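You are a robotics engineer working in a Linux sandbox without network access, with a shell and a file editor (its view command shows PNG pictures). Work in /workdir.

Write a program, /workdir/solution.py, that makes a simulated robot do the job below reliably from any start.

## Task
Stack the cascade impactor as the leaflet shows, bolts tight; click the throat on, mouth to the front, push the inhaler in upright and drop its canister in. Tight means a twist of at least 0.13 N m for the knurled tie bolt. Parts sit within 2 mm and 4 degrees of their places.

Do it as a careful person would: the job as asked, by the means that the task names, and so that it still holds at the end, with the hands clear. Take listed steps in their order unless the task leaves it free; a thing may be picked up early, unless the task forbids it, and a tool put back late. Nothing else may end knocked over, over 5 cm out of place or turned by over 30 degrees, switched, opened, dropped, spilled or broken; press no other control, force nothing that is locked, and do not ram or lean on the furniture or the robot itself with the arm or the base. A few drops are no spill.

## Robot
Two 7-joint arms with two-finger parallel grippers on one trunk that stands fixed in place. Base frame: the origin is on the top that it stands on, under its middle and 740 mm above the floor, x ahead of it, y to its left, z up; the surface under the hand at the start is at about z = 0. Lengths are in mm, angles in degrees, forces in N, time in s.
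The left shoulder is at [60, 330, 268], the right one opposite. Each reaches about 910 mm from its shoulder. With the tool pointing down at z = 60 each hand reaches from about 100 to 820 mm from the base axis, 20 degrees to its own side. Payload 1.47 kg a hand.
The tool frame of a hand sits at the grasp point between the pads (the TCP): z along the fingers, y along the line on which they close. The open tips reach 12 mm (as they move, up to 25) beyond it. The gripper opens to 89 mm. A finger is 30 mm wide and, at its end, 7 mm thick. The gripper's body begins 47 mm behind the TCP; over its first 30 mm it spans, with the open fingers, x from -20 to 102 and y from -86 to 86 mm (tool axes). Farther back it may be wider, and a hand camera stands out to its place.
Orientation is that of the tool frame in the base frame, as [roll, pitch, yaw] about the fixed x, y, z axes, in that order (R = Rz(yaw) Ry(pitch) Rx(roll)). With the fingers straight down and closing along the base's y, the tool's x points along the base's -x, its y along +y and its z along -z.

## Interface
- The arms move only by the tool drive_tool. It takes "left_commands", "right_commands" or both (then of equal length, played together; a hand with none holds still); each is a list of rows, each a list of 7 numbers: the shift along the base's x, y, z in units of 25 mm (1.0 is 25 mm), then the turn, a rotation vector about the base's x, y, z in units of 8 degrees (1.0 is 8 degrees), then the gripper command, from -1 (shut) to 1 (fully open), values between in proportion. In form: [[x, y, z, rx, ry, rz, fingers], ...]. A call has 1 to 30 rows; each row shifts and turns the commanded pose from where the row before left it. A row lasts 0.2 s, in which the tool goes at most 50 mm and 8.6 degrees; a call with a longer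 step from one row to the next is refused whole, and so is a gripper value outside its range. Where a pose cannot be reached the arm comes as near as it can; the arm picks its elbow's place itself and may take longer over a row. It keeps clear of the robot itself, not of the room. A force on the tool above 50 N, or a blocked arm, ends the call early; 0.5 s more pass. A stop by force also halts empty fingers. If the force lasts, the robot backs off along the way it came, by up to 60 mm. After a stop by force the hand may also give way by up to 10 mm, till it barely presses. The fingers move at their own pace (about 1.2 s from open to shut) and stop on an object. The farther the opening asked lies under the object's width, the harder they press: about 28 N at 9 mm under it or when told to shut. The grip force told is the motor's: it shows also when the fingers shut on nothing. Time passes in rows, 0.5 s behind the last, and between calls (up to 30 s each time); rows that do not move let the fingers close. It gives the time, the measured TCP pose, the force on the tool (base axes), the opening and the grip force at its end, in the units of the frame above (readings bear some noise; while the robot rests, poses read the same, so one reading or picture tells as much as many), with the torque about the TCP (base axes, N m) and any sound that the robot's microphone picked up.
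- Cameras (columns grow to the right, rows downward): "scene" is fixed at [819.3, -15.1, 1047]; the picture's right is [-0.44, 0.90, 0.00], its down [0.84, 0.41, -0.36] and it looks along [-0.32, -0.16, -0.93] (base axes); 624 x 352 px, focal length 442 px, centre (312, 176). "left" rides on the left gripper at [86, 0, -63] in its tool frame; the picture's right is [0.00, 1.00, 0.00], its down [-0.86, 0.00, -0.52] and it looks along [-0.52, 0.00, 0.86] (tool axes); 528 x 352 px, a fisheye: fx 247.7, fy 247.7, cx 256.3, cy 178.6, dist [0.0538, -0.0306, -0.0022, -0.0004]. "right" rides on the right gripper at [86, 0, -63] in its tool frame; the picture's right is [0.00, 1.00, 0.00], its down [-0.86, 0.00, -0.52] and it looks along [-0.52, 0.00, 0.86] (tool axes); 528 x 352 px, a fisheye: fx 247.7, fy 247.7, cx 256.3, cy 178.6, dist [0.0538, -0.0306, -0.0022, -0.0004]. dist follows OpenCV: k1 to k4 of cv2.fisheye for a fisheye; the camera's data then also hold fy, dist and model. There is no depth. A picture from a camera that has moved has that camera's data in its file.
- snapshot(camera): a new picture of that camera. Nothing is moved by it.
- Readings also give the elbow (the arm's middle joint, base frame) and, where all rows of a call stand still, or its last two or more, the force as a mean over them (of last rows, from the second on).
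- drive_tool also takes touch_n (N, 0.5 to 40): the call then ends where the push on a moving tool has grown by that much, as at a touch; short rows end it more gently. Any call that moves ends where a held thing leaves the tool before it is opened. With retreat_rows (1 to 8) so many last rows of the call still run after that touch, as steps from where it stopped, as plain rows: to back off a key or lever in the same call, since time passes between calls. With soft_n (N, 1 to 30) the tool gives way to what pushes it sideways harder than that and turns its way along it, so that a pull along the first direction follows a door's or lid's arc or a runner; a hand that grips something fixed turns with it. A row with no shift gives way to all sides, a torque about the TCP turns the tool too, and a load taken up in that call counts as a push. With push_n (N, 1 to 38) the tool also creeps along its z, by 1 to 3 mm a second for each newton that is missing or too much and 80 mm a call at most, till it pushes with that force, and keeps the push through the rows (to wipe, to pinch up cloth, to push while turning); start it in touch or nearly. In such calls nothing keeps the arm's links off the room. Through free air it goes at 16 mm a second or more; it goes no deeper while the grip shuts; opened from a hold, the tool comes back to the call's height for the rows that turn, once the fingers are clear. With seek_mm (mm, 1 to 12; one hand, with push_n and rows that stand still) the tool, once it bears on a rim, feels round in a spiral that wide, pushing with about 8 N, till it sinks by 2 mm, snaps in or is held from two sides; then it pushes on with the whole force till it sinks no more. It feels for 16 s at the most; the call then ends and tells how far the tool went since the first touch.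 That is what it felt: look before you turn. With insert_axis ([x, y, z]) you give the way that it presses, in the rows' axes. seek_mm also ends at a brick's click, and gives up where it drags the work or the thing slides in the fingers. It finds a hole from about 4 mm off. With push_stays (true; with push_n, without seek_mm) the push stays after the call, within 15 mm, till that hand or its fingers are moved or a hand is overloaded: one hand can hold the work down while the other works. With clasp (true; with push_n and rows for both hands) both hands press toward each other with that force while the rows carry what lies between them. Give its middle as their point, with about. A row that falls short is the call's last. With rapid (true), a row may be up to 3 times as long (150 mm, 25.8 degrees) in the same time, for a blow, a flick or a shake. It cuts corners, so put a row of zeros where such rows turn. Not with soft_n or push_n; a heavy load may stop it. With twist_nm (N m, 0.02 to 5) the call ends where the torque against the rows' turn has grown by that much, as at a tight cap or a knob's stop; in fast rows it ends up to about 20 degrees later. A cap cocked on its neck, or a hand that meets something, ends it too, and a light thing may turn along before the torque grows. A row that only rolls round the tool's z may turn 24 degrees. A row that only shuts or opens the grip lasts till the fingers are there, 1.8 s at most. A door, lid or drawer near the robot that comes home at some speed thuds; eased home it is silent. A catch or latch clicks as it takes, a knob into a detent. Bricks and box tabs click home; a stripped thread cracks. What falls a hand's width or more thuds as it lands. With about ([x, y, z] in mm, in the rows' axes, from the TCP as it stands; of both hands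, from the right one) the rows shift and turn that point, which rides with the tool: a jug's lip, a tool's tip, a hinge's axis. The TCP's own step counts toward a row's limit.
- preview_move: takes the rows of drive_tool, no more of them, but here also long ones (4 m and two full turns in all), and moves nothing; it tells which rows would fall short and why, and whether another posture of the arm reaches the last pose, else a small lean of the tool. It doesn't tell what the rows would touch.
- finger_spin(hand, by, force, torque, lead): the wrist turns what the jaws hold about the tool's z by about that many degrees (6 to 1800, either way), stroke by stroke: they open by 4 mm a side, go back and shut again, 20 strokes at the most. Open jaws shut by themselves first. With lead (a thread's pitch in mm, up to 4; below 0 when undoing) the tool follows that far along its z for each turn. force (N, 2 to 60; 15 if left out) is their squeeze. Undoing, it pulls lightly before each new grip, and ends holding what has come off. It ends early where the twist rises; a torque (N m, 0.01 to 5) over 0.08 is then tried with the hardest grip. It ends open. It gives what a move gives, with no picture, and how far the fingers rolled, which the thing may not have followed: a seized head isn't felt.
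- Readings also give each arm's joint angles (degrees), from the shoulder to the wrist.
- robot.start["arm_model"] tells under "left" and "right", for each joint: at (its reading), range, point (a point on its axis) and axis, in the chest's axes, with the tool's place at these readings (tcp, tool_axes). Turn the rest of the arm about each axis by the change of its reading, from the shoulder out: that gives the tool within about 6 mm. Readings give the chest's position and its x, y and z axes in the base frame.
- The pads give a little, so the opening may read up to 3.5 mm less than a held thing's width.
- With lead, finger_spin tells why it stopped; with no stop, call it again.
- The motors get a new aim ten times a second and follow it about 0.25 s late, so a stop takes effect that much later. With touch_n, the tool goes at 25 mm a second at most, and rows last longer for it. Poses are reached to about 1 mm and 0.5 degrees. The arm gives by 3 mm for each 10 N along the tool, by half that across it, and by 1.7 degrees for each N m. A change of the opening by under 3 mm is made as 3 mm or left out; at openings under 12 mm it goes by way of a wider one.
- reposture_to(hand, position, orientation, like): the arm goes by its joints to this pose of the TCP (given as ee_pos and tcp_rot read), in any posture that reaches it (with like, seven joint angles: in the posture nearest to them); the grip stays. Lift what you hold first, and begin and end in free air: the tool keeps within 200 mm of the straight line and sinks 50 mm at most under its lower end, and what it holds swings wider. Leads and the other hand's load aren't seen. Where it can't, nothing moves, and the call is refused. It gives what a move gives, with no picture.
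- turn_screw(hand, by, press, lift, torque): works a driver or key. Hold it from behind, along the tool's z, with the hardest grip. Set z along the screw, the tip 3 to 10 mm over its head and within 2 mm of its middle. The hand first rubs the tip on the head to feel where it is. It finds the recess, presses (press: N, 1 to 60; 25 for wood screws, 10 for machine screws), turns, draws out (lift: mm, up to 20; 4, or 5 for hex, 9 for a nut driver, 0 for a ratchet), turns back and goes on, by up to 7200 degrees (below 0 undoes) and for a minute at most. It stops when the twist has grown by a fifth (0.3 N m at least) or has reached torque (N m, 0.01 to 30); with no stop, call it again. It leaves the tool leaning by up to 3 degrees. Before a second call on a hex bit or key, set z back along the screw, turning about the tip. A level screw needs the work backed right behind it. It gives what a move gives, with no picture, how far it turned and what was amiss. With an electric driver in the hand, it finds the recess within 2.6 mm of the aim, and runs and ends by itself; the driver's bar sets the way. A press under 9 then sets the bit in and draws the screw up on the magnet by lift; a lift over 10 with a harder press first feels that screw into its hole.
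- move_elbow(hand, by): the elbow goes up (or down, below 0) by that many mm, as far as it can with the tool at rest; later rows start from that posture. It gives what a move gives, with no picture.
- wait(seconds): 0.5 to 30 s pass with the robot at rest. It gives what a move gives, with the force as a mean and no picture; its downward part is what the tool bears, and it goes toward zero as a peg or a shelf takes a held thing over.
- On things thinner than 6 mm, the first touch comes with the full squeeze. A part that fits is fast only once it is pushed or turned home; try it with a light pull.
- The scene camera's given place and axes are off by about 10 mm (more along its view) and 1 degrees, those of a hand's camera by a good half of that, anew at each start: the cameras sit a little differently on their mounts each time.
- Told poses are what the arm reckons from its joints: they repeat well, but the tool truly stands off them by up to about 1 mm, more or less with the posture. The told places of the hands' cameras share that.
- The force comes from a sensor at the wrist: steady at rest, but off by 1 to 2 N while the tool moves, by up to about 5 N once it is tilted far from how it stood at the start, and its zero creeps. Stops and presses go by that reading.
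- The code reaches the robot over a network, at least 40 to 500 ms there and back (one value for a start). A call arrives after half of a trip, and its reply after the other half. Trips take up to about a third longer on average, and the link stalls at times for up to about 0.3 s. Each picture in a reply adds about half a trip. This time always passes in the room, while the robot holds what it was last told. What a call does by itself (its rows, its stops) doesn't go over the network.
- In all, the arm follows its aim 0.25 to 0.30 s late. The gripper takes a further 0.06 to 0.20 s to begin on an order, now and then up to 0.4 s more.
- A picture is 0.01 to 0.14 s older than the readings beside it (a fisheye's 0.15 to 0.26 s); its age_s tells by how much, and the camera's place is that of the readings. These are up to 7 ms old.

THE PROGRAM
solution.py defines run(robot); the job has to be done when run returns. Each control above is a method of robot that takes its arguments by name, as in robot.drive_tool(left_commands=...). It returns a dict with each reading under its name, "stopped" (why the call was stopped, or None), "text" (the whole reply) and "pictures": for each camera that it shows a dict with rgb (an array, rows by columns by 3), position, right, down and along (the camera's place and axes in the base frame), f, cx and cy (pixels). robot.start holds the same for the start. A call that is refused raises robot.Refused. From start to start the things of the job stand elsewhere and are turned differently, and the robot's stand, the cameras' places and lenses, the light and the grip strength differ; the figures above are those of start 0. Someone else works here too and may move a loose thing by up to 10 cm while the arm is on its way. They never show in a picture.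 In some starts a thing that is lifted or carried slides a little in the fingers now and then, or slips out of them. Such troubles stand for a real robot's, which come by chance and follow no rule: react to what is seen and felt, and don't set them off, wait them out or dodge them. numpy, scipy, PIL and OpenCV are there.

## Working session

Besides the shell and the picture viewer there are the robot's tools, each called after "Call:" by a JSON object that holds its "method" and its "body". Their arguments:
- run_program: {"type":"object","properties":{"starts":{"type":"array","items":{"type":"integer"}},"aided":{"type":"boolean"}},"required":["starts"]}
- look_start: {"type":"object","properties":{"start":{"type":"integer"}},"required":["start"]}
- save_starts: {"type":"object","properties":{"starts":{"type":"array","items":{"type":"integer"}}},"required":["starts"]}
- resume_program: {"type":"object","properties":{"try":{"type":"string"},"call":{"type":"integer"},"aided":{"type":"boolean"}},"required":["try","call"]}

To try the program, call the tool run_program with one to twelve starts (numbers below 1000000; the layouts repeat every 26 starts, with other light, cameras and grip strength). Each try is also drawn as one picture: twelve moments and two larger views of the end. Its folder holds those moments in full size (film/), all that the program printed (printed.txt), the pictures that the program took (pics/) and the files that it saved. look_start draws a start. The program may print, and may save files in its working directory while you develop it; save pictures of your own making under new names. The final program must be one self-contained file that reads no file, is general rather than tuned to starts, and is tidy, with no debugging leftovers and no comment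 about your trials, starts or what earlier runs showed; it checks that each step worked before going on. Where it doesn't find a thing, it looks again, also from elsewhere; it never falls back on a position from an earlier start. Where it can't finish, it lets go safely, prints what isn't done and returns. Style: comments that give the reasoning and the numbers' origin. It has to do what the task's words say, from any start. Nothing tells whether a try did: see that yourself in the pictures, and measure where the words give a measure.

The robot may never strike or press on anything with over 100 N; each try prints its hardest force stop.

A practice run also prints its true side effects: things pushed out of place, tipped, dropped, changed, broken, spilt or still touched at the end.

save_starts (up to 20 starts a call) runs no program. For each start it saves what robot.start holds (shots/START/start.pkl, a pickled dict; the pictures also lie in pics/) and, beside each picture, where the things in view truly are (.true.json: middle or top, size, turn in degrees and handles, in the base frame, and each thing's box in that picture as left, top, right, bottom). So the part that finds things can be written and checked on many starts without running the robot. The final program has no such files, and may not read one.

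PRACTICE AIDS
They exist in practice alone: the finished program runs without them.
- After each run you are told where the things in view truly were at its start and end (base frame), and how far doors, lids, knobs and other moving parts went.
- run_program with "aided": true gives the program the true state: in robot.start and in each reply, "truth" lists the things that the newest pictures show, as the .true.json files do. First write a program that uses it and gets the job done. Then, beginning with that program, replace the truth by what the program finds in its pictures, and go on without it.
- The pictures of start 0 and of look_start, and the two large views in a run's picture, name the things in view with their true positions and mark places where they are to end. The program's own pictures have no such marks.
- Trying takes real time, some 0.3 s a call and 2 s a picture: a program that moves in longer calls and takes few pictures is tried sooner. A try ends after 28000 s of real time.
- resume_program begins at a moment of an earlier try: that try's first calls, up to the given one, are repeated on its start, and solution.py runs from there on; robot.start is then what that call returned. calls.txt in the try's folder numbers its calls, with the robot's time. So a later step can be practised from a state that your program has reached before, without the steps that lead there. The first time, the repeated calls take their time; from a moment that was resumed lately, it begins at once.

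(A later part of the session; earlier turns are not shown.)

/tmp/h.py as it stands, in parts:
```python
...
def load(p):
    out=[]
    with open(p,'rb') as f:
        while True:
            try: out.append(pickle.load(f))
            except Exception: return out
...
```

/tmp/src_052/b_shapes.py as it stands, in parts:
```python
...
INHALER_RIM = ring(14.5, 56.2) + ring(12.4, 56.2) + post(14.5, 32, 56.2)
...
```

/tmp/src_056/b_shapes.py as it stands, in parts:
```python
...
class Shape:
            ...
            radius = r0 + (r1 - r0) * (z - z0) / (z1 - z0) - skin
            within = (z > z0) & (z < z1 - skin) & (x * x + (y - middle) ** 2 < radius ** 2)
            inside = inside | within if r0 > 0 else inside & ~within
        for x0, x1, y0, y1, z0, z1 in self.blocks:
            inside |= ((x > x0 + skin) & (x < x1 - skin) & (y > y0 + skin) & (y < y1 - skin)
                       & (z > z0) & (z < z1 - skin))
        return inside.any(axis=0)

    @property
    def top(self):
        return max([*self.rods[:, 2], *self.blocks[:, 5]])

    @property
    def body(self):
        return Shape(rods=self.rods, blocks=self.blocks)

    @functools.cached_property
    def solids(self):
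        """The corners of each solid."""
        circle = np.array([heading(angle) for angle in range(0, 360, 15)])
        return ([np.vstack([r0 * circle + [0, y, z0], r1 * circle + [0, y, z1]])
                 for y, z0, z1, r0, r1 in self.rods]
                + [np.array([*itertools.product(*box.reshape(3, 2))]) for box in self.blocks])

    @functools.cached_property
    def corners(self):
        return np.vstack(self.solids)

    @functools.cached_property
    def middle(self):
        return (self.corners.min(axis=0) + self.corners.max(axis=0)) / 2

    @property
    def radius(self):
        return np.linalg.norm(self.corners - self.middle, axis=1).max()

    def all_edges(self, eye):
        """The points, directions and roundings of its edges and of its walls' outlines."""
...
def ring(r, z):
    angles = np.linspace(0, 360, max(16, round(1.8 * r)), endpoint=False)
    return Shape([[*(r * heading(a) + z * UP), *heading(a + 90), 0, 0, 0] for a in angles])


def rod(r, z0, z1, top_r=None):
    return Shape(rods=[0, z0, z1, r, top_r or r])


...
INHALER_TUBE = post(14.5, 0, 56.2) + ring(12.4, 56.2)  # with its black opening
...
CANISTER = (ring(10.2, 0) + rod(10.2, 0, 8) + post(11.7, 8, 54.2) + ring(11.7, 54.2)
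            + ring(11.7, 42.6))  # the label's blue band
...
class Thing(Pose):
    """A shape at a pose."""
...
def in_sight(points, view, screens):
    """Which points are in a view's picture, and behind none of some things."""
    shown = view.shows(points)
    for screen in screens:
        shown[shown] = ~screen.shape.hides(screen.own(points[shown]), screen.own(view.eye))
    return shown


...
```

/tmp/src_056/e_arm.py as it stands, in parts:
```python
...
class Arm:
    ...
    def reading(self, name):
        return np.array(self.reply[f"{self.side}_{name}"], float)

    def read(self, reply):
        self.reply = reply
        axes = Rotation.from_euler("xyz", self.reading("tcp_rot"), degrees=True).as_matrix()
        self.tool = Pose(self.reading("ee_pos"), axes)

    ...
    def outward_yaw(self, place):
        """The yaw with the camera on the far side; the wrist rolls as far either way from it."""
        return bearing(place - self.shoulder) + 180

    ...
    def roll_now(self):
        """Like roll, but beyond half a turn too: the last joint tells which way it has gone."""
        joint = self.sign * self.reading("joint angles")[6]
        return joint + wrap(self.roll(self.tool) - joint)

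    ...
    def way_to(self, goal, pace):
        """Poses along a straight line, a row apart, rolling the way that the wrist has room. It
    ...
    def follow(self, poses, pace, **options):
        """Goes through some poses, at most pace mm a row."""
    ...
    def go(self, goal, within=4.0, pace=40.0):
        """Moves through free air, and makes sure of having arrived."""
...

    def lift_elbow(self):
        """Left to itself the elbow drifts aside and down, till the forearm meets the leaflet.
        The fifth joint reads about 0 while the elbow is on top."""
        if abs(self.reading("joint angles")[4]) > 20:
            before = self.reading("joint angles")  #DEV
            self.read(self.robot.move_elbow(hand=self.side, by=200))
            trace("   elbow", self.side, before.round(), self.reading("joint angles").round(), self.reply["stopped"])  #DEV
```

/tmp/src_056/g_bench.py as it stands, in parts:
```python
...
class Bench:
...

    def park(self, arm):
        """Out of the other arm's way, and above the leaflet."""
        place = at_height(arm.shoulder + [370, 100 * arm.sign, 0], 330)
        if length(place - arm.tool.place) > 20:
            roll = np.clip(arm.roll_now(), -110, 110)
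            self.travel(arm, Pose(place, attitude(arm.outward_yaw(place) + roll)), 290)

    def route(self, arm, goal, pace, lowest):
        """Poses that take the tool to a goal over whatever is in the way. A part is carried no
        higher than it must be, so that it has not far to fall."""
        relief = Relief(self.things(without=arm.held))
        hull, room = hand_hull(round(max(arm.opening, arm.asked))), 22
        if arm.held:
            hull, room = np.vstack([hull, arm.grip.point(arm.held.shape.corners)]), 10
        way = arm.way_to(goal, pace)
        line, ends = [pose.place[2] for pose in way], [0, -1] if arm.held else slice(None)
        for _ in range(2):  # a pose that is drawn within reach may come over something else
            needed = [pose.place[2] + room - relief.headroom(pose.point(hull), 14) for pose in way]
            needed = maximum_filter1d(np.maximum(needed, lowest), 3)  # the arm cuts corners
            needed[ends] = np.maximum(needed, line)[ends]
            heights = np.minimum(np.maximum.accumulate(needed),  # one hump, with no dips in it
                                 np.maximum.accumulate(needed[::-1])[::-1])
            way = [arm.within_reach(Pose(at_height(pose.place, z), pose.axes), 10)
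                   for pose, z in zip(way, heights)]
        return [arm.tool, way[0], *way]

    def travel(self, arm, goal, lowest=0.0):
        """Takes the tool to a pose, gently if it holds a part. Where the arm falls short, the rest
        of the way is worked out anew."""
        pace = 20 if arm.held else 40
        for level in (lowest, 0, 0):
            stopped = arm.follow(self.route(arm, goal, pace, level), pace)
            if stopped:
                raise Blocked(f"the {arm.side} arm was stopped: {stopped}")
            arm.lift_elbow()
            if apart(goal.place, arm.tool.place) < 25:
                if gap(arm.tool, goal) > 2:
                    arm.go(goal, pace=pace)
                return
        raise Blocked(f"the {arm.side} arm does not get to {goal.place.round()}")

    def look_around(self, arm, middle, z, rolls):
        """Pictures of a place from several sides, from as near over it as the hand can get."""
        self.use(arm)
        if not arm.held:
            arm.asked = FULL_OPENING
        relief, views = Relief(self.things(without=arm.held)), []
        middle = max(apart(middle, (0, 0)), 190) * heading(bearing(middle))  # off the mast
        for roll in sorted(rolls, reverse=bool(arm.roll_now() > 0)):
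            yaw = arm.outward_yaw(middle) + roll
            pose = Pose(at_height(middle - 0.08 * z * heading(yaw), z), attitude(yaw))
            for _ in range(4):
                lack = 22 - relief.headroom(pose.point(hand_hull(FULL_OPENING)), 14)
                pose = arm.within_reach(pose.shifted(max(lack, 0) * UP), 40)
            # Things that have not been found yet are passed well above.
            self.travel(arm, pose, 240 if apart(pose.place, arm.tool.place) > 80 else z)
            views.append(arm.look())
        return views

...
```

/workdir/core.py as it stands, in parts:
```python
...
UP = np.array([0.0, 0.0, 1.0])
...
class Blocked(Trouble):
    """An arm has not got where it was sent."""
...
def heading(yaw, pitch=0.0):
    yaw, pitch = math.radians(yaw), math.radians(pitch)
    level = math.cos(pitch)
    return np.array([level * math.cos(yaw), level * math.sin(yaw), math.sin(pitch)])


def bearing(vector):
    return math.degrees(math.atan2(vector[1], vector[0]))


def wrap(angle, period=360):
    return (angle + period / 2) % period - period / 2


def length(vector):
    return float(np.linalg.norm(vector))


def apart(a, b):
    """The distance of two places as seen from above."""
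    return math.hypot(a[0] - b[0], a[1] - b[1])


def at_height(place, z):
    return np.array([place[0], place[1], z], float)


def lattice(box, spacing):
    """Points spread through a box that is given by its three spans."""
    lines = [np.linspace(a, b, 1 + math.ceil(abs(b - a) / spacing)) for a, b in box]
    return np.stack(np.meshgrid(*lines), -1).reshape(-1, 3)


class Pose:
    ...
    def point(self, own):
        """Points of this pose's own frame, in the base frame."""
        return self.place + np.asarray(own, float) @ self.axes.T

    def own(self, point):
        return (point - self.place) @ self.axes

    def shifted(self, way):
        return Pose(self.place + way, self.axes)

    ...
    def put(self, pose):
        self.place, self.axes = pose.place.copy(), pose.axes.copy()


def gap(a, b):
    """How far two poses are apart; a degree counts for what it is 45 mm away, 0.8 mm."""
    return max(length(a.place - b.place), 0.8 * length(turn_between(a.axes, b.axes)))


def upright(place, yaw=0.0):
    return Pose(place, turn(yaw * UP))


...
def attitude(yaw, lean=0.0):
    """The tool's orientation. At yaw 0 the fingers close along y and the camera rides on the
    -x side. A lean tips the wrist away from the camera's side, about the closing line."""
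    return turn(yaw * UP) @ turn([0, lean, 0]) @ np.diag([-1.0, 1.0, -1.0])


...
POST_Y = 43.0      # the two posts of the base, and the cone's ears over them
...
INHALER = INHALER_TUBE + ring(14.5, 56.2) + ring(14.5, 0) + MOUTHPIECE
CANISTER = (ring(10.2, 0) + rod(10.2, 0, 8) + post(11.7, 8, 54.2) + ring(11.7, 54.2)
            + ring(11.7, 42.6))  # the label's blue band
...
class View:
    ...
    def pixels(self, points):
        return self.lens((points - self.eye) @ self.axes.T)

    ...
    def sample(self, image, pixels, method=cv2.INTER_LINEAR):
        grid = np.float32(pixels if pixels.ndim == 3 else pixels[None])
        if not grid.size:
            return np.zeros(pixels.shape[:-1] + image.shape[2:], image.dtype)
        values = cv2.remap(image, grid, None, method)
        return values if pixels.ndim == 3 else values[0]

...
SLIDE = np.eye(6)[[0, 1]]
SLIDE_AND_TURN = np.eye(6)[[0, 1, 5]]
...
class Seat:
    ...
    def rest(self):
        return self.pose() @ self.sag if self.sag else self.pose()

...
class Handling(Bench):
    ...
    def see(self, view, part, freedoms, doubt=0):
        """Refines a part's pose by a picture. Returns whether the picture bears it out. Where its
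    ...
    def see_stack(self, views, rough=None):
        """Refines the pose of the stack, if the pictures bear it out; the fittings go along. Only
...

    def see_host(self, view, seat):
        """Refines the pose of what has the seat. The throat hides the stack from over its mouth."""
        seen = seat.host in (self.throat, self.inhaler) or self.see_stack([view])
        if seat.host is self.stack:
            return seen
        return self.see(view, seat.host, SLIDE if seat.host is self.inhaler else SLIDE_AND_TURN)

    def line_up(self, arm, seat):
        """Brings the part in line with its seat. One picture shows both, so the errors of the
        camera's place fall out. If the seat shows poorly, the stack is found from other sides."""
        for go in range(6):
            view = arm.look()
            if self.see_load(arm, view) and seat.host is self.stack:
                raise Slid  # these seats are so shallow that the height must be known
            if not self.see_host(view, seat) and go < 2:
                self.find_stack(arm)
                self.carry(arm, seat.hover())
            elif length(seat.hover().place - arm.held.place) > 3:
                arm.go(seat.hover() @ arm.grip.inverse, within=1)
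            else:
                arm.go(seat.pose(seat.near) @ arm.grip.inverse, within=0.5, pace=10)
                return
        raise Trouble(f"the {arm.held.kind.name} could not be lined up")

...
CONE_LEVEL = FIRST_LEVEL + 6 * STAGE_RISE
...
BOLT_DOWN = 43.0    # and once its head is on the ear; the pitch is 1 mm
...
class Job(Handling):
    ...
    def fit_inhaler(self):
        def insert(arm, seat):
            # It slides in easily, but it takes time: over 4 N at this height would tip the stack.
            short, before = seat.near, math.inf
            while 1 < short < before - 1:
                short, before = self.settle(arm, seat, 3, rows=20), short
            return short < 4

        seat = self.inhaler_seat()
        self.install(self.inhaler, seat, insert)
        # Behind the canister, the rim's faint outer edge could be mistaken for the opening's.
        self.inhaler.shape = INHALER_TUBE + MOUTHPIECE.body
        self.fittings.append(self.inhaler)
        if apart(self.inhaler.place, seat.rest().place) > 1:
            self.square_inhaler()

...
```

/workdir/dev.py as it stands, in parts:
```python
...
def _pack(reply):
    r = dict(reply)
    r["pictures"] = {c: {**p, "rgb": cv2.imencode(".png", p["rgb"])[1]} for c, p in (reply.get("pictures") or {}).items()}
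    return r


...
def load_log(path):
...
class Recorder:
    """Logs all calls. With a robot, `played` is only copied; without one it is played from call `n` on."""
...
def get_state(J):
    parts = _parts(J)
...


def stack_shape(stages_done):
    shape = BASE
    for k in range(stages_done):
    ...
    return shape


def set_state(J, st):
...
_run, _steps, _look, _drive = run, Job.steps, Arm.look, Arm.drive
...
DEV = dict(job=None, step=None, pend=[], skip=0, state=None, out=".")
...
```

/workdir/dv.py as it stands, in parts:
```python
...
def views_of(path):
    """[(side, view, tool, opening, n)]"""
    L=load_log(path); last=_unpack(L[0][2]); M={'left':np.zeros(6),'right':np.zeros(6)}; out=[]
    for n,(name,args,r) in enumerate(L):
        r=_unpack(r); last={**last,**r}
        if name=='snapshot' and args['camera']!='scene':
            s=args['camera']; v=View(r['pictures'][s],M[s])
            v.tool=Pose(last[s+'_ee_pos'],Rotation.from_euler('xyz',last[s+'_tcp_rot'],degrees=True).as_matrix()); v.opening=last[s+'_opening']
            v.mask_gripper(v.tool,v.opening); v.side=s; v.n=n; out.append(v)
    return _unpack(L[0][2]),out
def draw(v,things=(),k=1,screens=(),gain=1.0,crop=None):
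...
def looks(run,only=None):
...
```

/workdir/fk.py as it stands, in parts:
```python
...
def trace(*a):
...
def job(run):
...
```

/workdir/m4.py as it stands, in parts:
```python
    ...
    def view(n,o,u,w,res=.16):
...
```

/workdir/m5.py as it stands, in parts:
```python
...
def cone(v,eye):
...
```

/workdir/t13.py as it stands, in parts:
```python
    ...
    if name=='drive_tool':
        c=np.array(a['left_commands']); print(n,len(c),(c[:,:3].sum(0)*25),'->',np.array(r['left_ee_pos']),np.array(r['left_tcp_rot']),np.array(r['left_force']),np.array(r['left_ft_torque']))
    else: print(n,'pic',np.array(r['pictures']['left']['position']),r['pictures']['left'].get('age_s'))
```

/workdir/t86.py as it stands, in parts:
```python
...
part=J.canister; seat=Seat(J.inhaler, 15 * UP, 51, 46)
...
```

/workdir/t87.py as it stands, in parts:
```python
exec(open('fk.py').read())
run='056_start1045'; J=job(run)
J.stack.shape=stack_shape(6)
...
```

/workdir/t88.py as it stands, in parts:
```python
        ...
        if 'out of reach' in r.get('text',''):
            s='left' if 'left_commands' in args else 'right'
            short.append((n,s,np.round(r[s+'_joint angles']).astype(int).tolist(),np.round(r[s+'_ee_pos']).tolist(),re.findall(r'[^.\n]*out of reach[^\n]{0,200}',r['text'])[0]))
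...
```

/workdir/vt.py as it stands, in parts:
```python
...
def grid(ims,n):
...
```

```bash
cd /workdir && sed -n 215,225p src/b_shapes.py && python3 - <<'E'
import re
def sub(f,a,b):
    s=open(f).read(); assert s.count(a)==1,(f,a,s.count(a)); open(f,'w').write(s.replace(a,b))
# unwinding
sub('src/e_arm.py','''    def lift_elbow(self):''','''    @property
    def pace(self):
        """How many mm a row the tool travels; a part is carried gently."""
        return 20 if self.held else 40

    @property
    def wound_up(self):
        """As the upper arm passes by the upright, the first and third joints may turn against each
        other. Once that is over a quarter turn, they go on to their ends and the reach is cut."""
        return abs(self.reading("joint angles")[2]) > 90

    def unwind(self):
        """Turns them back. While the upper arm stands upright, that hardly moves the tool."""
        like = [-bearing(self.tool.place - self.shoulder), 0, 0, *self.reading("joint angles")[3:]]
        trace("   unwind", self.side, self.reading("joint angles").round(), self.tool.place)  #DEV
        with contextlib.suppress(self.robot.Refused):
            self.read(self.robot.reposture_to(
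                hand=self.side, position=self.reading("ee_pos").tolist(),
                orientation=self.reading("tcp_rot").tolist(), like=np.array(like).tolist()))
        trace("   unwound", self.reading("joint angles").round(), self.tool.place, self.reply["stopped"], self.reply["text"][:300])  #DEV

    def lift_elbow(self):''')
sub('src/g_bench.py','''    def park(self, arm):
        """Out of the other arm's way, and above the leaflet."""
        place = at_height(arm.shoulder + [370, 100 * arm.sign, 0], 330)
        if length(place - arm.tool.place) > 20:
            roll = np.clip(arm.roll_now(), -110, 110)
            self.travel(arm, Pose(place, attitude(arm.outward_yaw(place) + roll)), 290)
''','''    def aloft(self, arm, radius):
        """A pose that far from the shoulder, out of the other arm's way and above the leaflet."""
        place = at_height(arm.shoulder + radius * heading(15 * arm.sign), 330)
        return Pose(place, attitude(arm.outward_yaw(place) + np.clip(arm.roll_now(), -110, 110)))

    def park(self, arm):
        pose = self.aloft(arm, 383)
        if length(pose.place - arm.tool.place) > 20:
            self.travel(arm, pose, 290)
''')
sub('src/g_bench.py','def route(self, arm, goal, pace, lowest):','def route(self, arm, goal, lowest):')
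sub('src/g_bench.py','way = arm.way_to(goal, pace)','way = arm.way_to(goal, arm.pace)')
s=open('src/g_bench.py').read()
a=s.index('    def travel(self'); b=s.index('    def look_around')
s=s[:a]+'''    def cross(self, arm, goal, lowest):
        stopped = arm.follow(self.route(arm, goal, lowest), arm.pace)
        if stopped:
            raise Blocked(f"the {arm.side} arm was stopped: {stopped}")
        trace("   crossed", arm.side, arm.reading("joint angles").round(), arm.tool.place.round(), goal.place.round())  #DEV
        arm.lift_elbow()

    def travel(self, arm, goal, lowest=0.0):
        """Takes the tool to a pose. Where the arm falls short, the rest is worked out anew."""
        self.cross(arm, goal, lowest)
        if arm.wound_up:
            self.cross(arm, self.aloft(arm, 490), 290)  # by its model, the upper arm is upright there
            arm.unwind()
            self.cross(arm, goal, max(lowest, 240))
        for _ in range(2):
            if apart(goal.place, arm.tool.place) > 25:
                self.cross(arm, goal, 0)
        if apart(goal.place, arm.tool.place) > 25:
            raise Blocked(f"the {arm.side} arm does not get to {goal.place.round()}")
        if gap(arm.tool, goal) > 2:
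            arm.go(goal, pace=arm.pace)

'''+s[b:]
open('src/g_bench.py','w').write(s)
E
./build.sh; cat > t90.py <<'E'
exec(open('fk.py').read())
def opening(view, thing, screens):
    rims=[thing.point(np.array([r*heading(a)+56.2*UP for a in range(0,360,8)])) for r in (11.6,13.2)]
    best=np.zeros(3); light=np.log(view.rgb.sum(axis=2)+15)
    for reach,step in ((6,1),(0.75,0.25)):
        ways=best+lattice(((-reach,reach),(-reach,reach),(0,0)),step)
        inner,outer=(ways[:,None]+rim for rim in rims)
        shown=in_sight(inner.reshape(-1,3),view,screens).reshape(inner.shape[:2])&in_sight(outer.reshape(-1,3),view,screens).reshape(inner.shape[:2])
        c=view.sample(light,view.pixels(outer))-view.sample(light,view.pixels(inner))
        scores=(c*shown).mean(axis=1); k=scores.argmax(); best=ways[k]
    return best,scores[k],shown[k].sum()
ims=[]
for run in ['046_start216','046_start217','046_start218','046_start220','046_start221','046_start223']+['052_start%d'%s for s in (1042,1056,1057,1058,1059,1060,1061,1062)]:
    D=load_log(f'runs/{run}/looks.pkl'); ns=[d['n'] for d in D if d['step']=='drop the canister in' and d['held'] is not None and d['tool'][0][2]>250]
    V=looks(run,set(ns[:2]))
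    for n,v in V.items():
        can=Thing(CANISTER,v.pose['canister']); k=8
        prior=Thing(INHALER_TUBE,Pose(*v.state['parts'][k][0])); old=Thing(INHALER_TUBE,v.pose['inhaler'])
        t=time.time(); w,s,m=opening(v,prior,[can]); new=Thing(ring(12.4,56.2)+rod(14.5,0,56.2),prior.shifted(w))
        w2,s2,_=opening(v,Thing(INHALER_TUBE,prior.shifted(np.array([30,20,0]))),[can])
        print(run,n,v.side,'yaw',round(wrap(v.tool.yaw-prior.yaw)),'old',prior.own(old.place)[:2],'new',prior.own(new.place)[:2],'%.2f %d  off %.2f  %.1fs'%(s,m,s2,time.time()-t))
        if n==ns[0]: ims.append(draw(v,[new],5,[can],1.6,crop=(new.point([0,0,56]),300,300)))
cv2.imwrite('v/a.png',vt.grid(ims,5))
E
python3 t90.py
```

```text
def in_sight(points, view, screens):
    """Which points are in a view's picture, and behind none of some things."""
    shown = view.shows(points)
    for screen in screens:
        shown[shown] = ~screen.shape.hides(screen.own(points[shown]), screen.own(view.eye))
    return shown


class Relief:
    """How high some things stand over each square millimetre round the robot."""

046_start216 696 left yaw 120 old [0. 0.] new [0.58 0.4 ] 0.81 27  off 0.02  0.2s
046_start216 698 left yaw 56 old [0. 0.] new [0.78 0.11] 0.51 45  off 0.11  0.2s
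046_start217 717 left yaw 135 old [0.13 0.17] new [0.26 0.24] 0.81 26  off 0.11  0.2s
046_start218 875 left yaw 150 old [-0.14 -0.79] new [-0.4  -0.58] 0.78 24  off 0.01  0.2s
046_start220 880 left yaw 120 old [-0.23  0.74] new [-0.25  0.87] 0.77 24  off 0.10  0.2s
046_start221 867 left yaw 165 old [-0.09 -1.67] new [ 1.97 -0.84] 0.76 28  off 0.06  0.2s
046_start223 797 left yaw 135 old [0. 0.] new [-0.47  0.3 ] 0.69 26  off 0.08  0.2s
046_start223 799 left yaw 64 old [0. 0.] new [0.8  0.42] 0.44 45  off 0.02  0.2s
052_start1042 785 left yaw 165 old [-1.5  -0.16] new [ 0.69 -0.13] 0.78 25  off 0.01  0.3s
052_start1056 911 left yaw 136 old [-1.48  2.89] new [-0.23  0.51] 0.80 24  off 0.02  0.3s
052_start1056 913 left yaw 135 old [ 0.38 -0.39] new [ 1.4  -2.31] 0.86 26  off 0.01  0.2s
052_start1057 766 left yaw 45 old [ 0.2  -0.14] new [ 0.19 -0.3 ] 0.73 29  off 0.01  0.1s
052_start1058 703 left yaw 120 old [-1.72  2.08] new [-0.42  0.8 ] 0.84 26  off 0.01  0.3s
052_start1059 770 left yaw 120 old [-1.3   0.65] new [-0.98  1.08] 0.63 24  off 0.05  0.3s
052_start1060 837 left yaw 120 old [0.78 0.24] new [0.8  0.42] 0.90 26  off 0.20  0.2s
052_start1061 698 left yaw 135 old [-1.87  1.64] new [-0.19  0.3 ] 0.78 26  off 0.08  0.2s
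052_start1061 700 left yaw 135 old [ 0.36 -0.13] new [ 2.03 -1.22] 0.87 29  off 0.08  0.2s
052_start1062 837 left yaw 135 old [0. 0.] new [-1.12  0.93] 0.64 25  off 0.04  0.2s
052_start1062 839 left yaw -162 old [0. 0.] new [-0.53 -0.17] 0.85 45  off 0.06  0.2s
```

View /workdir/v/a.png

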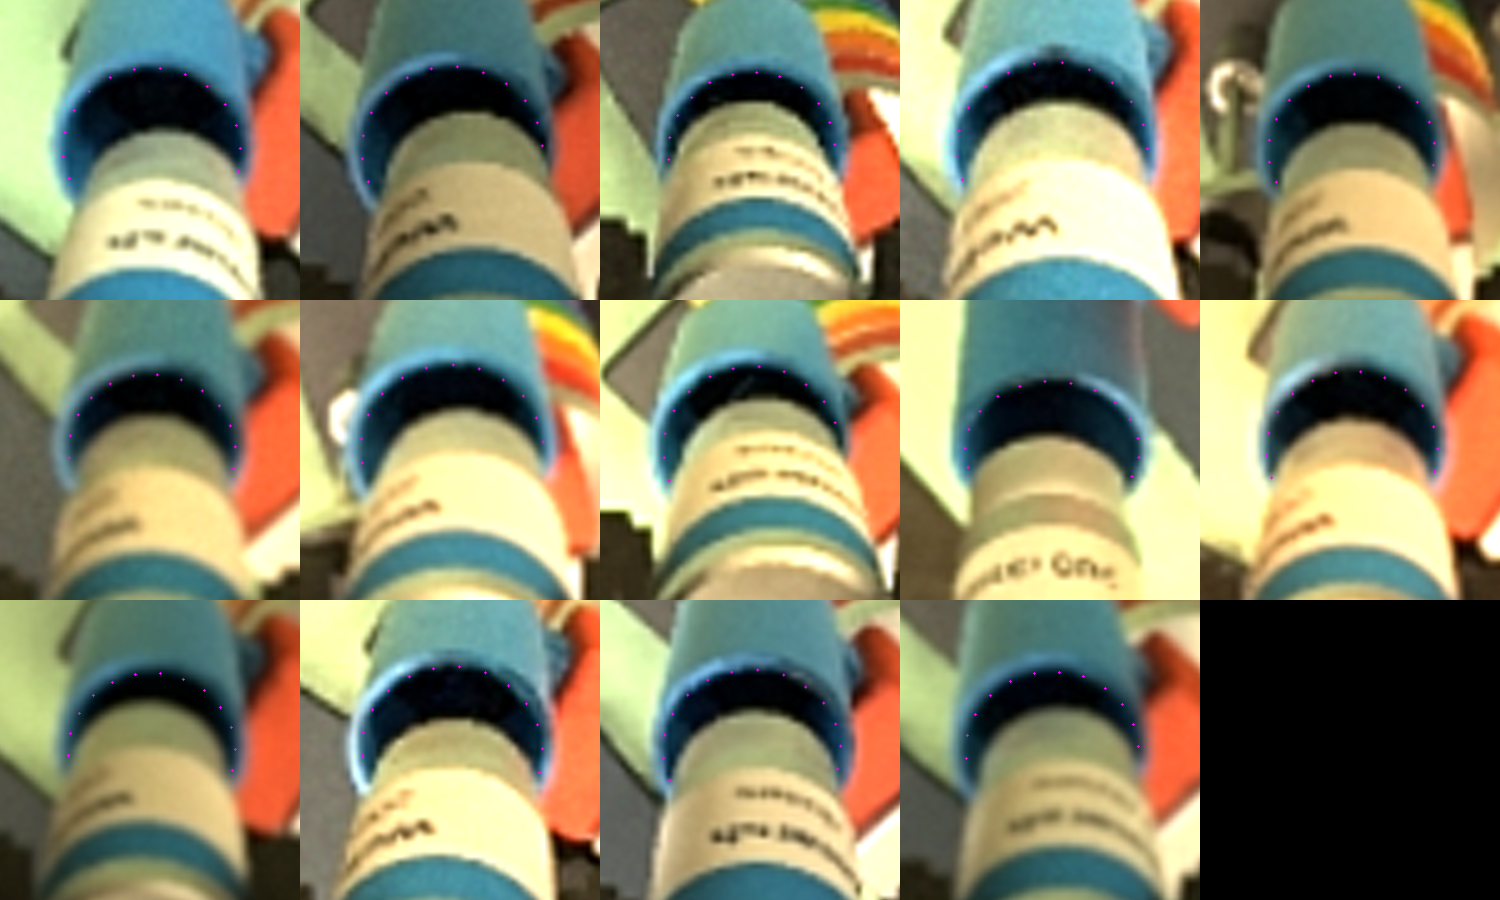

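```bash
cd /workdir && python3 - <<'E'
def sub(f,a,b):
    s=open(f).read(); assert s.count(a)==1,(f,a,s.count(a)); open(f,'w').write(s.replace(a,b))
sub('src/h_handling.py','''    def see_host(self, view, seat):
        """Refines the pose of what has the seat. The throat hides the stack from over its mouth."""
        seen = seat.host in (self.throat, self.inhaler) or self.see_stack([view])
        if seat.host is self.stack:
            return seen
        return self.see(view, seat.host, SLIDE if seat.host is self.inhaler else SLIDE_AND_TURN)
''','''    def see_opening(self, view):
        """Refines the inhaler's place by where its opening is blackest against its rim. From above,
        its sides could be mistaken for those of the stack under it."""
        light, shift = np.log(view.rgb.sum(axis=2) + 15), np.zeros(3)
        for reach, step in ((6, 1), (0.75, 0.25)):
            shifts = shift + lattice(((-reach, reach), (-reach, reach), (0, 0)), step)
            points = self.inhaler.point(INHALER_RIM)[:, None] + shifts[:, None]
            shown = in_sight(points.reshape(-1, 3), view, [self.canister]).reshape(points.shape[:3])
            inner, outer = (view.sample(light, pixels) for pixels in view.pixels(points))
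            scores = np.mean((outer - inner) * shown.all(axis=0), axis=1)
            shift = shifts[scores.argmax()]
        seen = scores.max() > 0.3  # about 0.75 with the canister hiding half of it
        trace("   opening", shift, float(scores.max()))  #DEV
        if seen:
            self.inhaler.put(self.inhaler.shifted(shift))
        return seen

    def see_host(self, view, seat):
        """Refines the pose of what has the seat. The throat hides the stack from over its mouth."""
        if seat.host is self.inhaler:
            return self.see_opening(view)
        seen = seat.host is self.throat or self.see_stack([view])
        return seen if seat.host is self.stack else self.see(view, seat.host, SLIDE_AND_TURN)
''')
sub('src/h_handling.py','''        self.see_host(view, seat)
        part.put(seat.rest())
''','''        if part is not self.canister:  # it fills the opening by which its seat is found
            self.see_host(view, seat)
        part.put(seat.rest())
''')
sub('src/b_shapes.py','''CANISTER = (ring(10.2''','''INHALER_RIM = np.array([[r * heading(angle) + 56.2 * UP for angle in range(0, 360, 8)]
                        for r in (11.6, 13.2)])  # just inside the opening, and just outside
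CANISTER = (ring(10.2''')
sub('src/i_job.py',"# Behind the canister, the rim's","# Round the canister, the rim's")
sub('src/g_bench.py',"290)  # by its model, the upper arm is upright there","290)  # the upper arm stands upright there")
E
./build.sh; python3 t86.py | tail -n 17; cat > t91.py <<'E'
exec(open('fk.py').read())
run='056_start1045'; J=job(run)
J.stack.shape=stack_shape(6)
J.cone.put(J.stack@upright(CONE_LEVEL*UP))
for b,s in zip(J.bolts,(-1,1)): b.put(J.stack@upright([0,s*POST_Y,BOLT_DOWN]))
J.fittings=[J.cone,*J.bolts]; J.loose=[J.throat,J.inhaler,J.canister]
pickle.dump((_pack(J.robot.start),get_state(J)),open('/workdir/st1045.pkl','wb'))
E
python3 t91.py; cat > exp7.py <<'E'


def run(robot):
    global REC
    start, state = _pickle.load(open("/workdir/st1045.pkl", "rb"))
    now = {k: v for k, v in robot.start.items() if k not in ("pictures", "truth", "arm_model")}
    arms = []
    for side, (_, _, asked, mount, grey) in zip(("left", "right"), state["arms"]):
        axes = Rotation.from_euler("xyz", now[side + "_tcp_rot"], degrees=True).as_matrix()
        arms.append((now, (np.array(now[side + "_ee_pos"], float), axes), float(now[side + "_opening"]), mount, grey))
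    state["arms"] = arms
    DEV["skip"], DEV["state"] = 16, state
    REC = Recorder(robot, [("start", {}, start)], n=0)
    trace("begin", now["left_joint angles"], now["right_joint angles"], now["right_ee_pos"])
    _run(REC)
E
cat core.py dev.py exp7.py > solution.py; python3 -m py_compile solution.py; sed -n 610,622p runs/056_start1045/calls.txt
```

```text
grip [-8.05  1.16 69.23]
814
   see canister [-0.04 -0.12  0.01] 0.00 0.87
   opening [1.   0.25 0.  ] 0.68
  inh [558.56 -77.44 170.1 ] can [560.44 -76.23 237.02] to go [ 1.39 -0.09 -1.01]
817
   see canister [-0.03 -0.15  0.01] 0.00 0.86
   opening [0.25 0.75 0.  ] 0.29
  inh [558.56 -77.44 170.1 ] can [566.35 -72.55 236.44] to go [-4.52 -3.78 -0.43]
819
   see canister [-0.06  0.3  -0.02] 0.00 0.88
   opening [ 0.25 -1.    0.  ] 0.18
  inh [558.56 -77.44 170.1 ] can [567.87 -70.92 235.73] to go [-6.04 -5.4   0.28]
826
   see canister [-0.08 -0.04  0.  ] 0.00 0.92
   opening [ 0.75 -0.5   0.  ] 0.14
  inh [558.56 -77.44 170.1 ] can [569.17 -70.1  235.5 ] to go [-7.34 -6.23  0.51]
610 1097.8 s drive_tool
611 1099.1 s drive_tool
612 1100.5 s drive_tool
613 1101.8 s drive_tool
614 1103.7 s drive_tool
615 1105.0 s drive_tool
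616 1106.2 s drive_tool
617 1107.5 s drive_tool
618 1108.9 s drive_tool
619 1110.2 s drive_tool
620 1114.4 s drive_tool
621 1119.1 s drive_tool
622 1120.0 s drive_tool
```

Call:
{"method": "resume_program", "body": {"try": "056_start1045", "call": 619}}

```text
start 1045: the program ran to its end; ended at 1186 s after 38 calls; force stops 0; side effects: none; picture: runs/058_start1045/film.png
truly, at the start (base frame, mm): impactor base middle [536.0, -112.0, 26.0], turned 91.0 degrees; black filter cassette middle [619.0, 182.0, 14.0], turned 92.0 degrees; purple impactor stage middle [442.0, -439.0, 19.0], turned 92.0 degrees; collection cup middle [622.0, 114.0, 14.0], turned 92.0 degrees; blue impactor stage middle [529.0, -436.0, 19.0], turned 92.0 degrees; collection cup middle [624.0, 46.0, 14.0], turned 92.0 degrees; green impactor stage middle [439.0, -353.0, 19.0], turned 92.0 degrees; collection cup middle [610.0, -262.0, 14.0], turned 92.0 degrees; yellow impactor stage middle [523.0, -264.0, 19.0], turned 92.0 degrees; collection cup middle [613.0, -347.0, 14.0], turned 92.0 degrees; orange impactor stage middle [436.0, -267.0, 19.0], turned 92.0 degrees; collection cup middle [616.0, -432.0, 14.0], turned 92.0 degrees; red impactor stage middle [526.0, -350.0, 19.0], turned 92.0 degrees; inlet cone middle [450.0, 76.0, 26.0], turned 92.0 degrees; test inhaler middle [547.0, 56.0, 36.0], turned 92.0 degrees; test canister middle [547.0, 153.0, 36.0], turned 92.0 degrees
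truly, at the end (base frame, mm): impactor base middle [536.0, -112.0, 26.0], turned 91.0 degrees; purple impactor stage middle [547.0, -113.0, 31.0], turned 168.0 degrees; blue impactor stage middle [546.0, -112.0, 49.0], turned 168.0 degrees; green impactor stage middle [546.0, -113.0, 67.0], turned 123.0 degrees; yellow impactor stage middle [546.0, -112.0, 85.0], turned 108.0 degrees; orange impactor stage middle [546.0, -111.0, 103.0], turned 108.0 degrees; red impactor stage middle [546.0, -111.0, 121.0], turned 123.0 degrees; inlet cone middle [546.0, -112.0, 145.0], turned 91.0 degrees; test inhaler middle [547.0, 56.0, 36.0], turned 92.0 degrees; test canister middle [547.0, 153.0, 36.0], turned 92.0 degrees; knurled tie bolt middle [546.0, -69.0, 103.0], turned -21.0 degrees; knurled tie bolt middle [548.0, -155.0, 103.0], turned -5.0 degrees; throat middle [439.0, 173.0, 36.0], turned 92.0 degrees; inlet board middle [526.0, 141.0, 33.0], turned 92.0 degrees; impactor leaflet middle [238.0, -287.0, 133.0], turned 85.0 degrees; stage board middle [523.0, -350.0, 4.0], turned 92.0 degrees
Stopped: the left arm does not get to [ 544. -112.  223.].
Not done: click the throat on
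```

```bash
cd /workdir; cut -c1-420 runs/058_start1045/trace.txt; python3 - <<'E'
exec(open('dv.py').read())
L=load_log('runs/058_start1045/log.pkl')
for n,(name,args,r) in enumerate(L):
    if name in('snapshot','start'): continue
    print(n,name,len(args.get('left_commands',[])),np.round(r['left_joint angles']).astype(int).tolist(),np.round(r['left_ee_pos']).astype(int).tolist(),np.round(r['left_elbow']).astype(int).tolist(),r['text'][:160].replace('\n',' ') if 'reach' in r['text'] else '')
E
```

```text
[0 0] begin [43.2, -28.5, -45.7, 117.6, -19.7, 83.9, 128.8] [0.4, 10.9, 20.7, 108.0, -4.1, 61.9, -116.9] [547.3, -154.8, 206.1]
[0 0] STEP click the throat on
[0 0] plan throat left toll 0 take 9 goal 0 total 12 lean 0 0 roll 25 43 30 [ 546.72 -111.72  147.3 ] tilt 0 0
[1 1114]    crossed right [ -17.  -18.    1.  119.    0.   80. -110.] [ 430. -429.  330.] [ 430. -429.  330.]
[2 1120]    crossed left [104. -14. -81. 140. -19.  44.  40.] [429. 171. 112.] [429. 171. 110.]
[3 1120]    see throat [0.53 0.58 0.  ] -0.09 0.87
[5 1121]    see throat [-0.35  0.09  0.  ] 0.13 0.98
[9 1128]    gripped 30.00 28.30 [-1.2   0.29 -0.62]
[10 1128]    see throat [0.02 0.13 0.  ] 0.00 0.95
[12 1136]    crossed left [176. -62. -93.  74. -63.  95.  72.] [527. -71. 220.] [ 544. -112.  223.]
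[13 1136]    elbow left [176. -62. -93.  74. -63.  95.  72.] [176. -62. -93.  74. -63.  95.  72.] None
[14 1137]    crossed left [176. -62. -93.  74. -62.  95.  72.] [528. -70. 224.] [533. 457. 330.]
[15 1138]    elbow left [176. -62. -93.  74. -62.  95.  72.] [176. -62. -93.  74. -62.  95.  72.] None
[15 1138]    unwind left [176. -62. -93.  74. -62.  95.  72.] [528.2 -69.5 224.3]
[16 1138] REFUSED reposture_to it found no way there; nothing moved
[16 1138]    unwound [176. -62. -93.  74. -62.  95.  72.] [528.2 -69.5 224.3] None clock: 1138.4
left_ee_pos: [528.2, -69.5, 224.3]
left_tcp_rot: [179.8, 0.0, 1.5]
left_force: [-0.4, 0.2, -1.3]
left_ft_torque: [-0.02, -0.06, -0.02]
left_opening: 30.0
left_grip_force: 27.9
left_joint angles: [175.7, -62.0, -92.6, 73.7, -62.3, 95.2, 71.6]
left_elbow: [323.0, 297.1, 403.1]
left hand 
[17 1140]    crossed left [175. -62. -92.  74. -62.  95.  72.] [529. -68. 229.] [ 544. -112.  223.]
[18 1140]    elbow left [175. -62. -92.  74. -62.  95.  72.] [175. -62. -92.  74. -62.  95.  72.] None
[19 1142]    crossed left [175. -62. -92.  74. -62.  95.  72.] [529. -68. 229.] [ 544. -112.  223.]
[20 1143]    elbow left [175. -62. -92.  74. -62.  95.  72.] [175. -62. -92.  74. -62.  95.  72.] None
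[21 1144]    crossed left [175. -62. -92.  74. -62.  95.  72.] [530. -69. 229.] [ 544. -112.  223.]
[22 1145]    elbow left [175. -62. -92.  74. -62.  95.  72.] [175. -62. -92.  74. -62.  95.  72.] None
[22 1145] TROUBLE Traceback (most recent call last):
  File "solution.py", line 2157, in run
    step()
    ~~~~^^
  File "solution.py", line 2056, in fit_throat
    self.install(self.throat, Seat(self.cone, (THROAT_LEVEL - CONE_LEVEL) * UP, 26, 20), insert)
    ~~~~~~~~~~~~^^^^^^^^^^^^^^^^^^^^^^^^^^^^^^^^^^^^^^^^^^^^^^^^^^^^^^^^^^^^^^^^^^^^^^^^^^^^^^^^
  File "solution.py", line 1802, in install
    if seat.has(part) or self.bring(part, seat, insert):
                         ~~~~~~~~~~^^^^^^^^^^^^^^^^^^^^
  File "solution.py", line 1783, in bring
    self.seat_part(arm, seat, insert)
    ~~~~~~~~~~~~~~^^^^^^^^^^^^^^^^^^^
  File "solution.py", line 1751, in seat_part
    self.carry(arm, seat.hover())
    ~~~~~~~~~~^^^^^^^^^^^^^^^^^^^
  File "solution.py", line 1634, in carry
    self.travel(arm, goal @ arm.grip.inverse)
    ~~~~~~~~~~~^^^^^^^^^^^^^^^^^^^^^^^^^^^^^^
  File "solution.py", line 1279, in travel
    raise Blocked(f"the {arm.side} arm does not get to {goal.place.round()}")
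<run_path>.Blocked: the left arm does not get to [ 544. -112.  223.]

[23 1151]    crossed left [117. -67. -85. 136. -71.  77.  74.] [426. 171.  86.] [427. 171.  87.]
[24 1153]    elbow left [117. -67. -85. 136. -71.  77.  74.] [119.  -6. -96. 142. -10.  37.  33.] None
[26 1161]    crossed left [ 88. -22. -89.  97. -22.  84.  42.] [532. 458. 330.] [533. 457. 330.]
[27 1162]    elbow left [ 88. -22. -89.  97. -22.  84.  42.] [  92.   -9. -101.   98.   -9.   81.   32.] None
[27 1162]    unwind left [  92.   -9. -101.   98.   -9.   81.   32.] [532.7 457.4 329.7]
[28 1162] REFUSED reposture_to it found no way there; nothing moved
[28 1162]    unwound [  92.   -9. -101.   98.   -9.   81.   32.] [532.7 457.4 329.7] None clock: 1162.3
left_ee_pos: [532.7, 457.4, 329.7]
left_tcp_rot: [179.9, 0.2, 40.2]
left_force: [-0.5, 0.3, -1.2]
left_ft_torque: [-0.03, -0.08, -0.02]
left_opening: 30.0
left_grip_force: 28.4
left_joint angles: [91.7, -9.2, -101.2, 97.5, -8.9, 81.0, 32.0]
left_elbow: [112.9, 385.0, 555.9]
left hand o
[29 1169]    crossed left [ 130.   34. -118.  128.   32.   73.   -1.] [426. 171. 240.] [427. 171.  87.]
[30 1170]    elbow left [ 130.   34. -118.  128.   32.   73.   -1.] [ 161.   18. -141.  129.   12.   66.   15.] None
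[32 1177]    stop stopped in row 18 (left hand): touch None 30.00
[32 1177]    set down [ 0.77  0.51 -0.53] [-0.8  0.   0.3] [ 146.1   -9.3 -124.2  143.2  -14.2   32.1   35.6]
1 drive_tool 0 [43, -28, -46, 118, -20, 84, 129] [431, 430, 330] [7, 431, 543] 
2 drive_tool 19 [104, -14, -81, 140, -19, 44, 40] [429, 171, 112] [125, 376, 555] 
4 drive_tool 1 [113, -12, -90, 141, -18, 41, 38] [431, 172, 97] [132, 365, 555] 
6 drive_tool 1 [116, -12, -93, 141, -18, 40, 39] [430, 172, 92] [134, 362, 555] 
7 drive_tool 1 [116, -11, -93, 141, -18, 40, 39] [430, 172, 91] [134, 362, 555] 
8 drive_tool 7 [132, -16, -111, 142, -27, 35, 45] [428, 172, 57] [163, 372, 544] 
9 drive_tool 1 [132, -16, -111, 142, -27, 35, 45] [428, 172, 57] [163, 371, 544] 
11 drive_tool 3 [115, -9, -92, 142, -15, 39, 36] [428, 172, 91] [128, 352, 557] 
12 drive_tool 26 [176, -62, -93, 74, -63, 95, 72] [527, -71, 220] [324, 298, 402] clock: 1135.5 left_ee_pos: [526.8, -70.6, 220.1] left_tcp_rot: [179.8, 0.0, 1.5] left_force: [-0.4, 0.2, -1.2] left_ft_torque: [-0.02, -0.05, -0.01] left_openin
13 move_elbow 0 [176, -62, -93, 74, -63, 95, 72] [528, -70, 220] [324, 298, 402] clock: 1136.5 left_ee_pos: [527.5, -69.9, 219.5] left_tcp_rot: [179.8, 0.0, 1.5] left_force: [-0.2, 0.2, -1.3] left_ft_torque: [-0.01, -0.03, -0.02] left_openin
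14 drive_tool 30 [176, -62, -93, 74, -62, 95, 72] [528, -70, 224] [323, 297, 403] clock: 1137.4 left_ee_pos: [528.1, -69.6, 224.4] left_tcp_rot: [179.8, 0.0, 1.5] left_force: [-0.4, 0.2, -1.2] left_ft_torque: [-0.02, -0.05, -0.02] left_openin
15 move_elbow 0 [176, -62, -93, 74, -62, 95, 72] [528, -70, 224] [323, 297, 403] clock: 1138.4 left_ee_pos: [528.2, -69.5, 224.3] left_tcp_rot: [179.8, 0.0, 1.5] left_force: [-0.4, 0.2, -1.3] left_ft_torque: [-0.02, -0.06, -0.02] left_openin
16 reposture_to 0 [176, -62, -93, 74, -62, 95, 72] [528, -70, 224] [323, 297, 403] clock: 1138.4 left_ee_pos: [528.2, -69.5, 224.3] left_tcp_rot: [179.8, 0.0, 1.5] left_force: [-0.4, 0.2, -1.3] left_ft_torque: [-0.02, -0.06, -0.02] left_openin
17 drive_tool 5 [175, -62, -92, 74, -62, 95, 72] [529, -68, 229] [322, 300, 405] clock: 1139.5 left_ee_pos: [528.9, -68.0, 229.2] left_tcp_rot: [179.3, -0.2, 2.0] left_force: [-0.4, 0.1, -1.3] left_ft_torque: [0.0, -0.05, -0.02] left_opening
18 move_elbow 0 [175, -62, -92, 74, -62, 95, 72] [529, -68, 229] [322, 300, 405] clock: 1140.5 left_ee_pos: [529.0, -68.0, 229.1] left_tcp_rot: [179.3, -0.2, 2.0] left_force: [-0.3, 0.2, -1.3] left_ft_torque: [-0.01, -0.04, -0.02] left_openi
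19 drive_tool 5 [175, -62, -92, 74, -62, 95, 72] [529, -68, 229] [322, 300, 405] clock: 1141.8 left_ee_pos: [529.0, -68.0, 229.1] left_tcp_rot: [179.3, -0.2, 2.0] left_force: [-0.4, 0.1, -1.3] left_ft_torque: [-0.01, -0.05, -0.02] left_openi
20 move_elbow 0 [175, -62, -92, 74, -62, 95, 72] [529, -68, 229] [322, 300, 405] clock: 1142.8 left_ee_pos: [529.0, -68.0, 229.1] left_tcp_rot: [179.3, -0.2, 2.0] left_force: [-0.3, 0.2, -1.2] left_ft_torque: [-0.02, -0.04, -0.02] left_openi
21 drive_tool 5 [175, -62, -92, 74, -62, 95, 72] [530, -69, 229] [323, 298, 405] clock: 1144.1 left_ee_pos: [529.9, -68.6, 228.7] left_tcp_rot: [179.4, -0.2, 2.0] left_force: [-0.4, 0.2, -1.2] left_ft_torque: [-0.02, -0.05, -0.01] left_openi
22 move_elbow 0 [175, -62, -92, 74, -62, 95, 72] [530, -69, 229] [322, 298, 405] clock: 1145.1 left_ee_pos: [529.8, -68.7, 228.9] left_tcp_rot: [179.3, -0.2, 2.0] left_force: [-0.4, 0.2, -1.1] left_ft_torque: [-0.02, -0.06, -0.01] left_openi
23 drive_tool 25 [117, -67, -85, 136, -71, 77, 74] [426, 171, 86] [230, 545, 385] 
24 move_elbow 0 [119, -6, -96, 142, -10, 37, 33] [426, 172, 86] [124, 338, 559] clock: 1152.9 left_ee_pos: [426.5, 171.7, 86.1] left_tcp_rot: [179.9, -0.1, 2.1] left_force: [-0.4, 0.2, -1.0] left_ft_torque: [-0.01, -0.06, -0.02] left_openin
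25 drive_tool 30 [82, -22, -82, 107, -22, 78, 42] [522, 429, 291] [96, 442, 542] 
26 drive_tool 4 [88, -22, -89, 97, -22, 84, 42] [532, 458, 330] [108, 440, 540] 
27 move_elbow 0 [92, -9, -101, 98, -9, 81, 32] [533, 457, 330] [113, 385, 556] clock: 1162.3 left_ee_pos: [532.7, 457.4, 329.7] left_tcp_rot: [179.9, 0.2, 40.2] left_force: [-0.5, 0.3, -1.2] left_ft_torque: [-0.03, -0.08, -0.02] left_openi
28 reposture_to 0 [92, -9, -101, 98, -9, 81, 32] [533, 457, 330] [113, 385, 556] clock: 1162.3 left_ee_pos: [532.7, 457.4, 329.7] left_tcp_rot: [179.9, 0.2, 40.2] left_force: [-0.5, 0.3, -1.2] left_ft_torque: [-0.03, -0.08, -0.02] left_openi
29 drive_tool 27 [130, 34, -118, 128, 32, 73, -1] [426, 171, 240] [2, 189, 524] 
30 move_elbow 0 [161, 18, -141, 129, 12, 66, 15] [426, 171, 240] [23, 282, 559] clock: 1170.1 left_ee_pos: [426.2, 170.8, 240.0] left_tcp_rot: [-180.0, 0.2, 2.4] left_force: [-0.4, 0.1, -1.3] left_ft_torque: [0.0, -0.05, -0.01] left_opening
31 drive_tool 8 [141, -1, -118, 142, -2, 37, 26] [428, 172, 86] [113, 313, 560] 
32 drive_tool 20 [146, -9, -124, 143, -14, 32, 36] [428, 172, 57] [148, 336, 552] 
33 drive_tool 1 [146, -9, -124, 143, -14, 32, 36] [428, 172, 57] [148, 337, 552] 
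34 drive_tool 4 [141, 6, -118, 141, 8, 41, 19] [428, 173, 110] [86, 291, 562] 
35 drive_tool 1 [141, 6, -118, 141, 8, 41, 19] [428, 174, 110] [86, 291, 562] 
36 drive_tool 4 [146, 16, -125, 137, 17, 54, 12] [427, 173, 170] [39, 265, 558] 
37 drive_tool 0 [146, 16, -125, 137, 17, 54, 12] [427, 173, 170] [40, 265, 558] 
38 drive_tool 0 [146, 16, -125, 137, 17, 54, 12] [427, 173, 170] [40, 265, 558] 
```

```bash
cd /workdir && cat > exp8.py <<'E'


def _exp(robot):
    J = Job(robot); set_state(J, DEV["state"]); DEV["job"] = J
    L, R = J.arms
    def show(tag, a=L): print(tag, a.reading("joint angles").round().astype(int).tolist(), a.tool.place.round().astype(int).tolist(), a.reading("elbow").round().astype(int).tolist())
    def elbow(by, a=L):
        a.read(robot.move_elbow(hand=a.side, by=by)); show("elbow %d" % by, a)
    def rep(tag, shift, like):
        try:
            kw = dict(like=[float(x) for x in like]) if like is not None else {}
            L.read(robot.reposture_to(hand="left", position=(L.reading("ee_pos") + shift).tolist(), orientation=L.reading("tcp_rot").tolist(), **kw)); show("rep " + tag)
            return True
        except robot.Refused as e:
            print("rep", tag, "refused", str(e)[:150])
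    def cross(p, yaw=-178, low=0):
        L.follow(J.route(L, Pose(np.array(p, float), attitude(yaw)), low), 40); show("cross")
    J.park(R); show("begin")
    for by in (200, 200, 10): elbow(by)
    cross((429, 171, 110)); cross((429, 171, 90)); cross((544, -112, 260))
    cross((430, 430, 330), L.outward_yaw(np.array([430, 430, 0])), 290)
    q = L.reading("joint angles")
    rep("park same", 0, [-15, -19, 0, 118, 0, 80, q[6]])
    rep("park shifted", np.array([20, 0, 0]), [-15, -19, 0, 118, 0, 80, q[6]])
    rep("park aside", np.array([-20, 0, 0]), [43, -28, -46, 118, -20, 84, q[6]])
    rep("park back", 0, [-15, -19, 0, 118, 0, 80, q[6]])
    cross((533, 457, 330), L.outward_yaw(np.array([533, 457, 0])), 290)
    q = L.reading("joint angles")
    rep("flip", 0, [92, -9, -101, 98, -9, 81, q[6]])
    rep("unflip", 0, [-15, 0, 0, 98, 0, 81, q[6]])
    rep("unflip out", np.array([70, 20, 0]), [-15, 12, 0, 85, 0, 81, q[6]])


_run = _exp
E
cat core.py dev.py exp7.py exp8.py > solution.py; python3 -m py_compile solution.py
```

```text
(no output)
```

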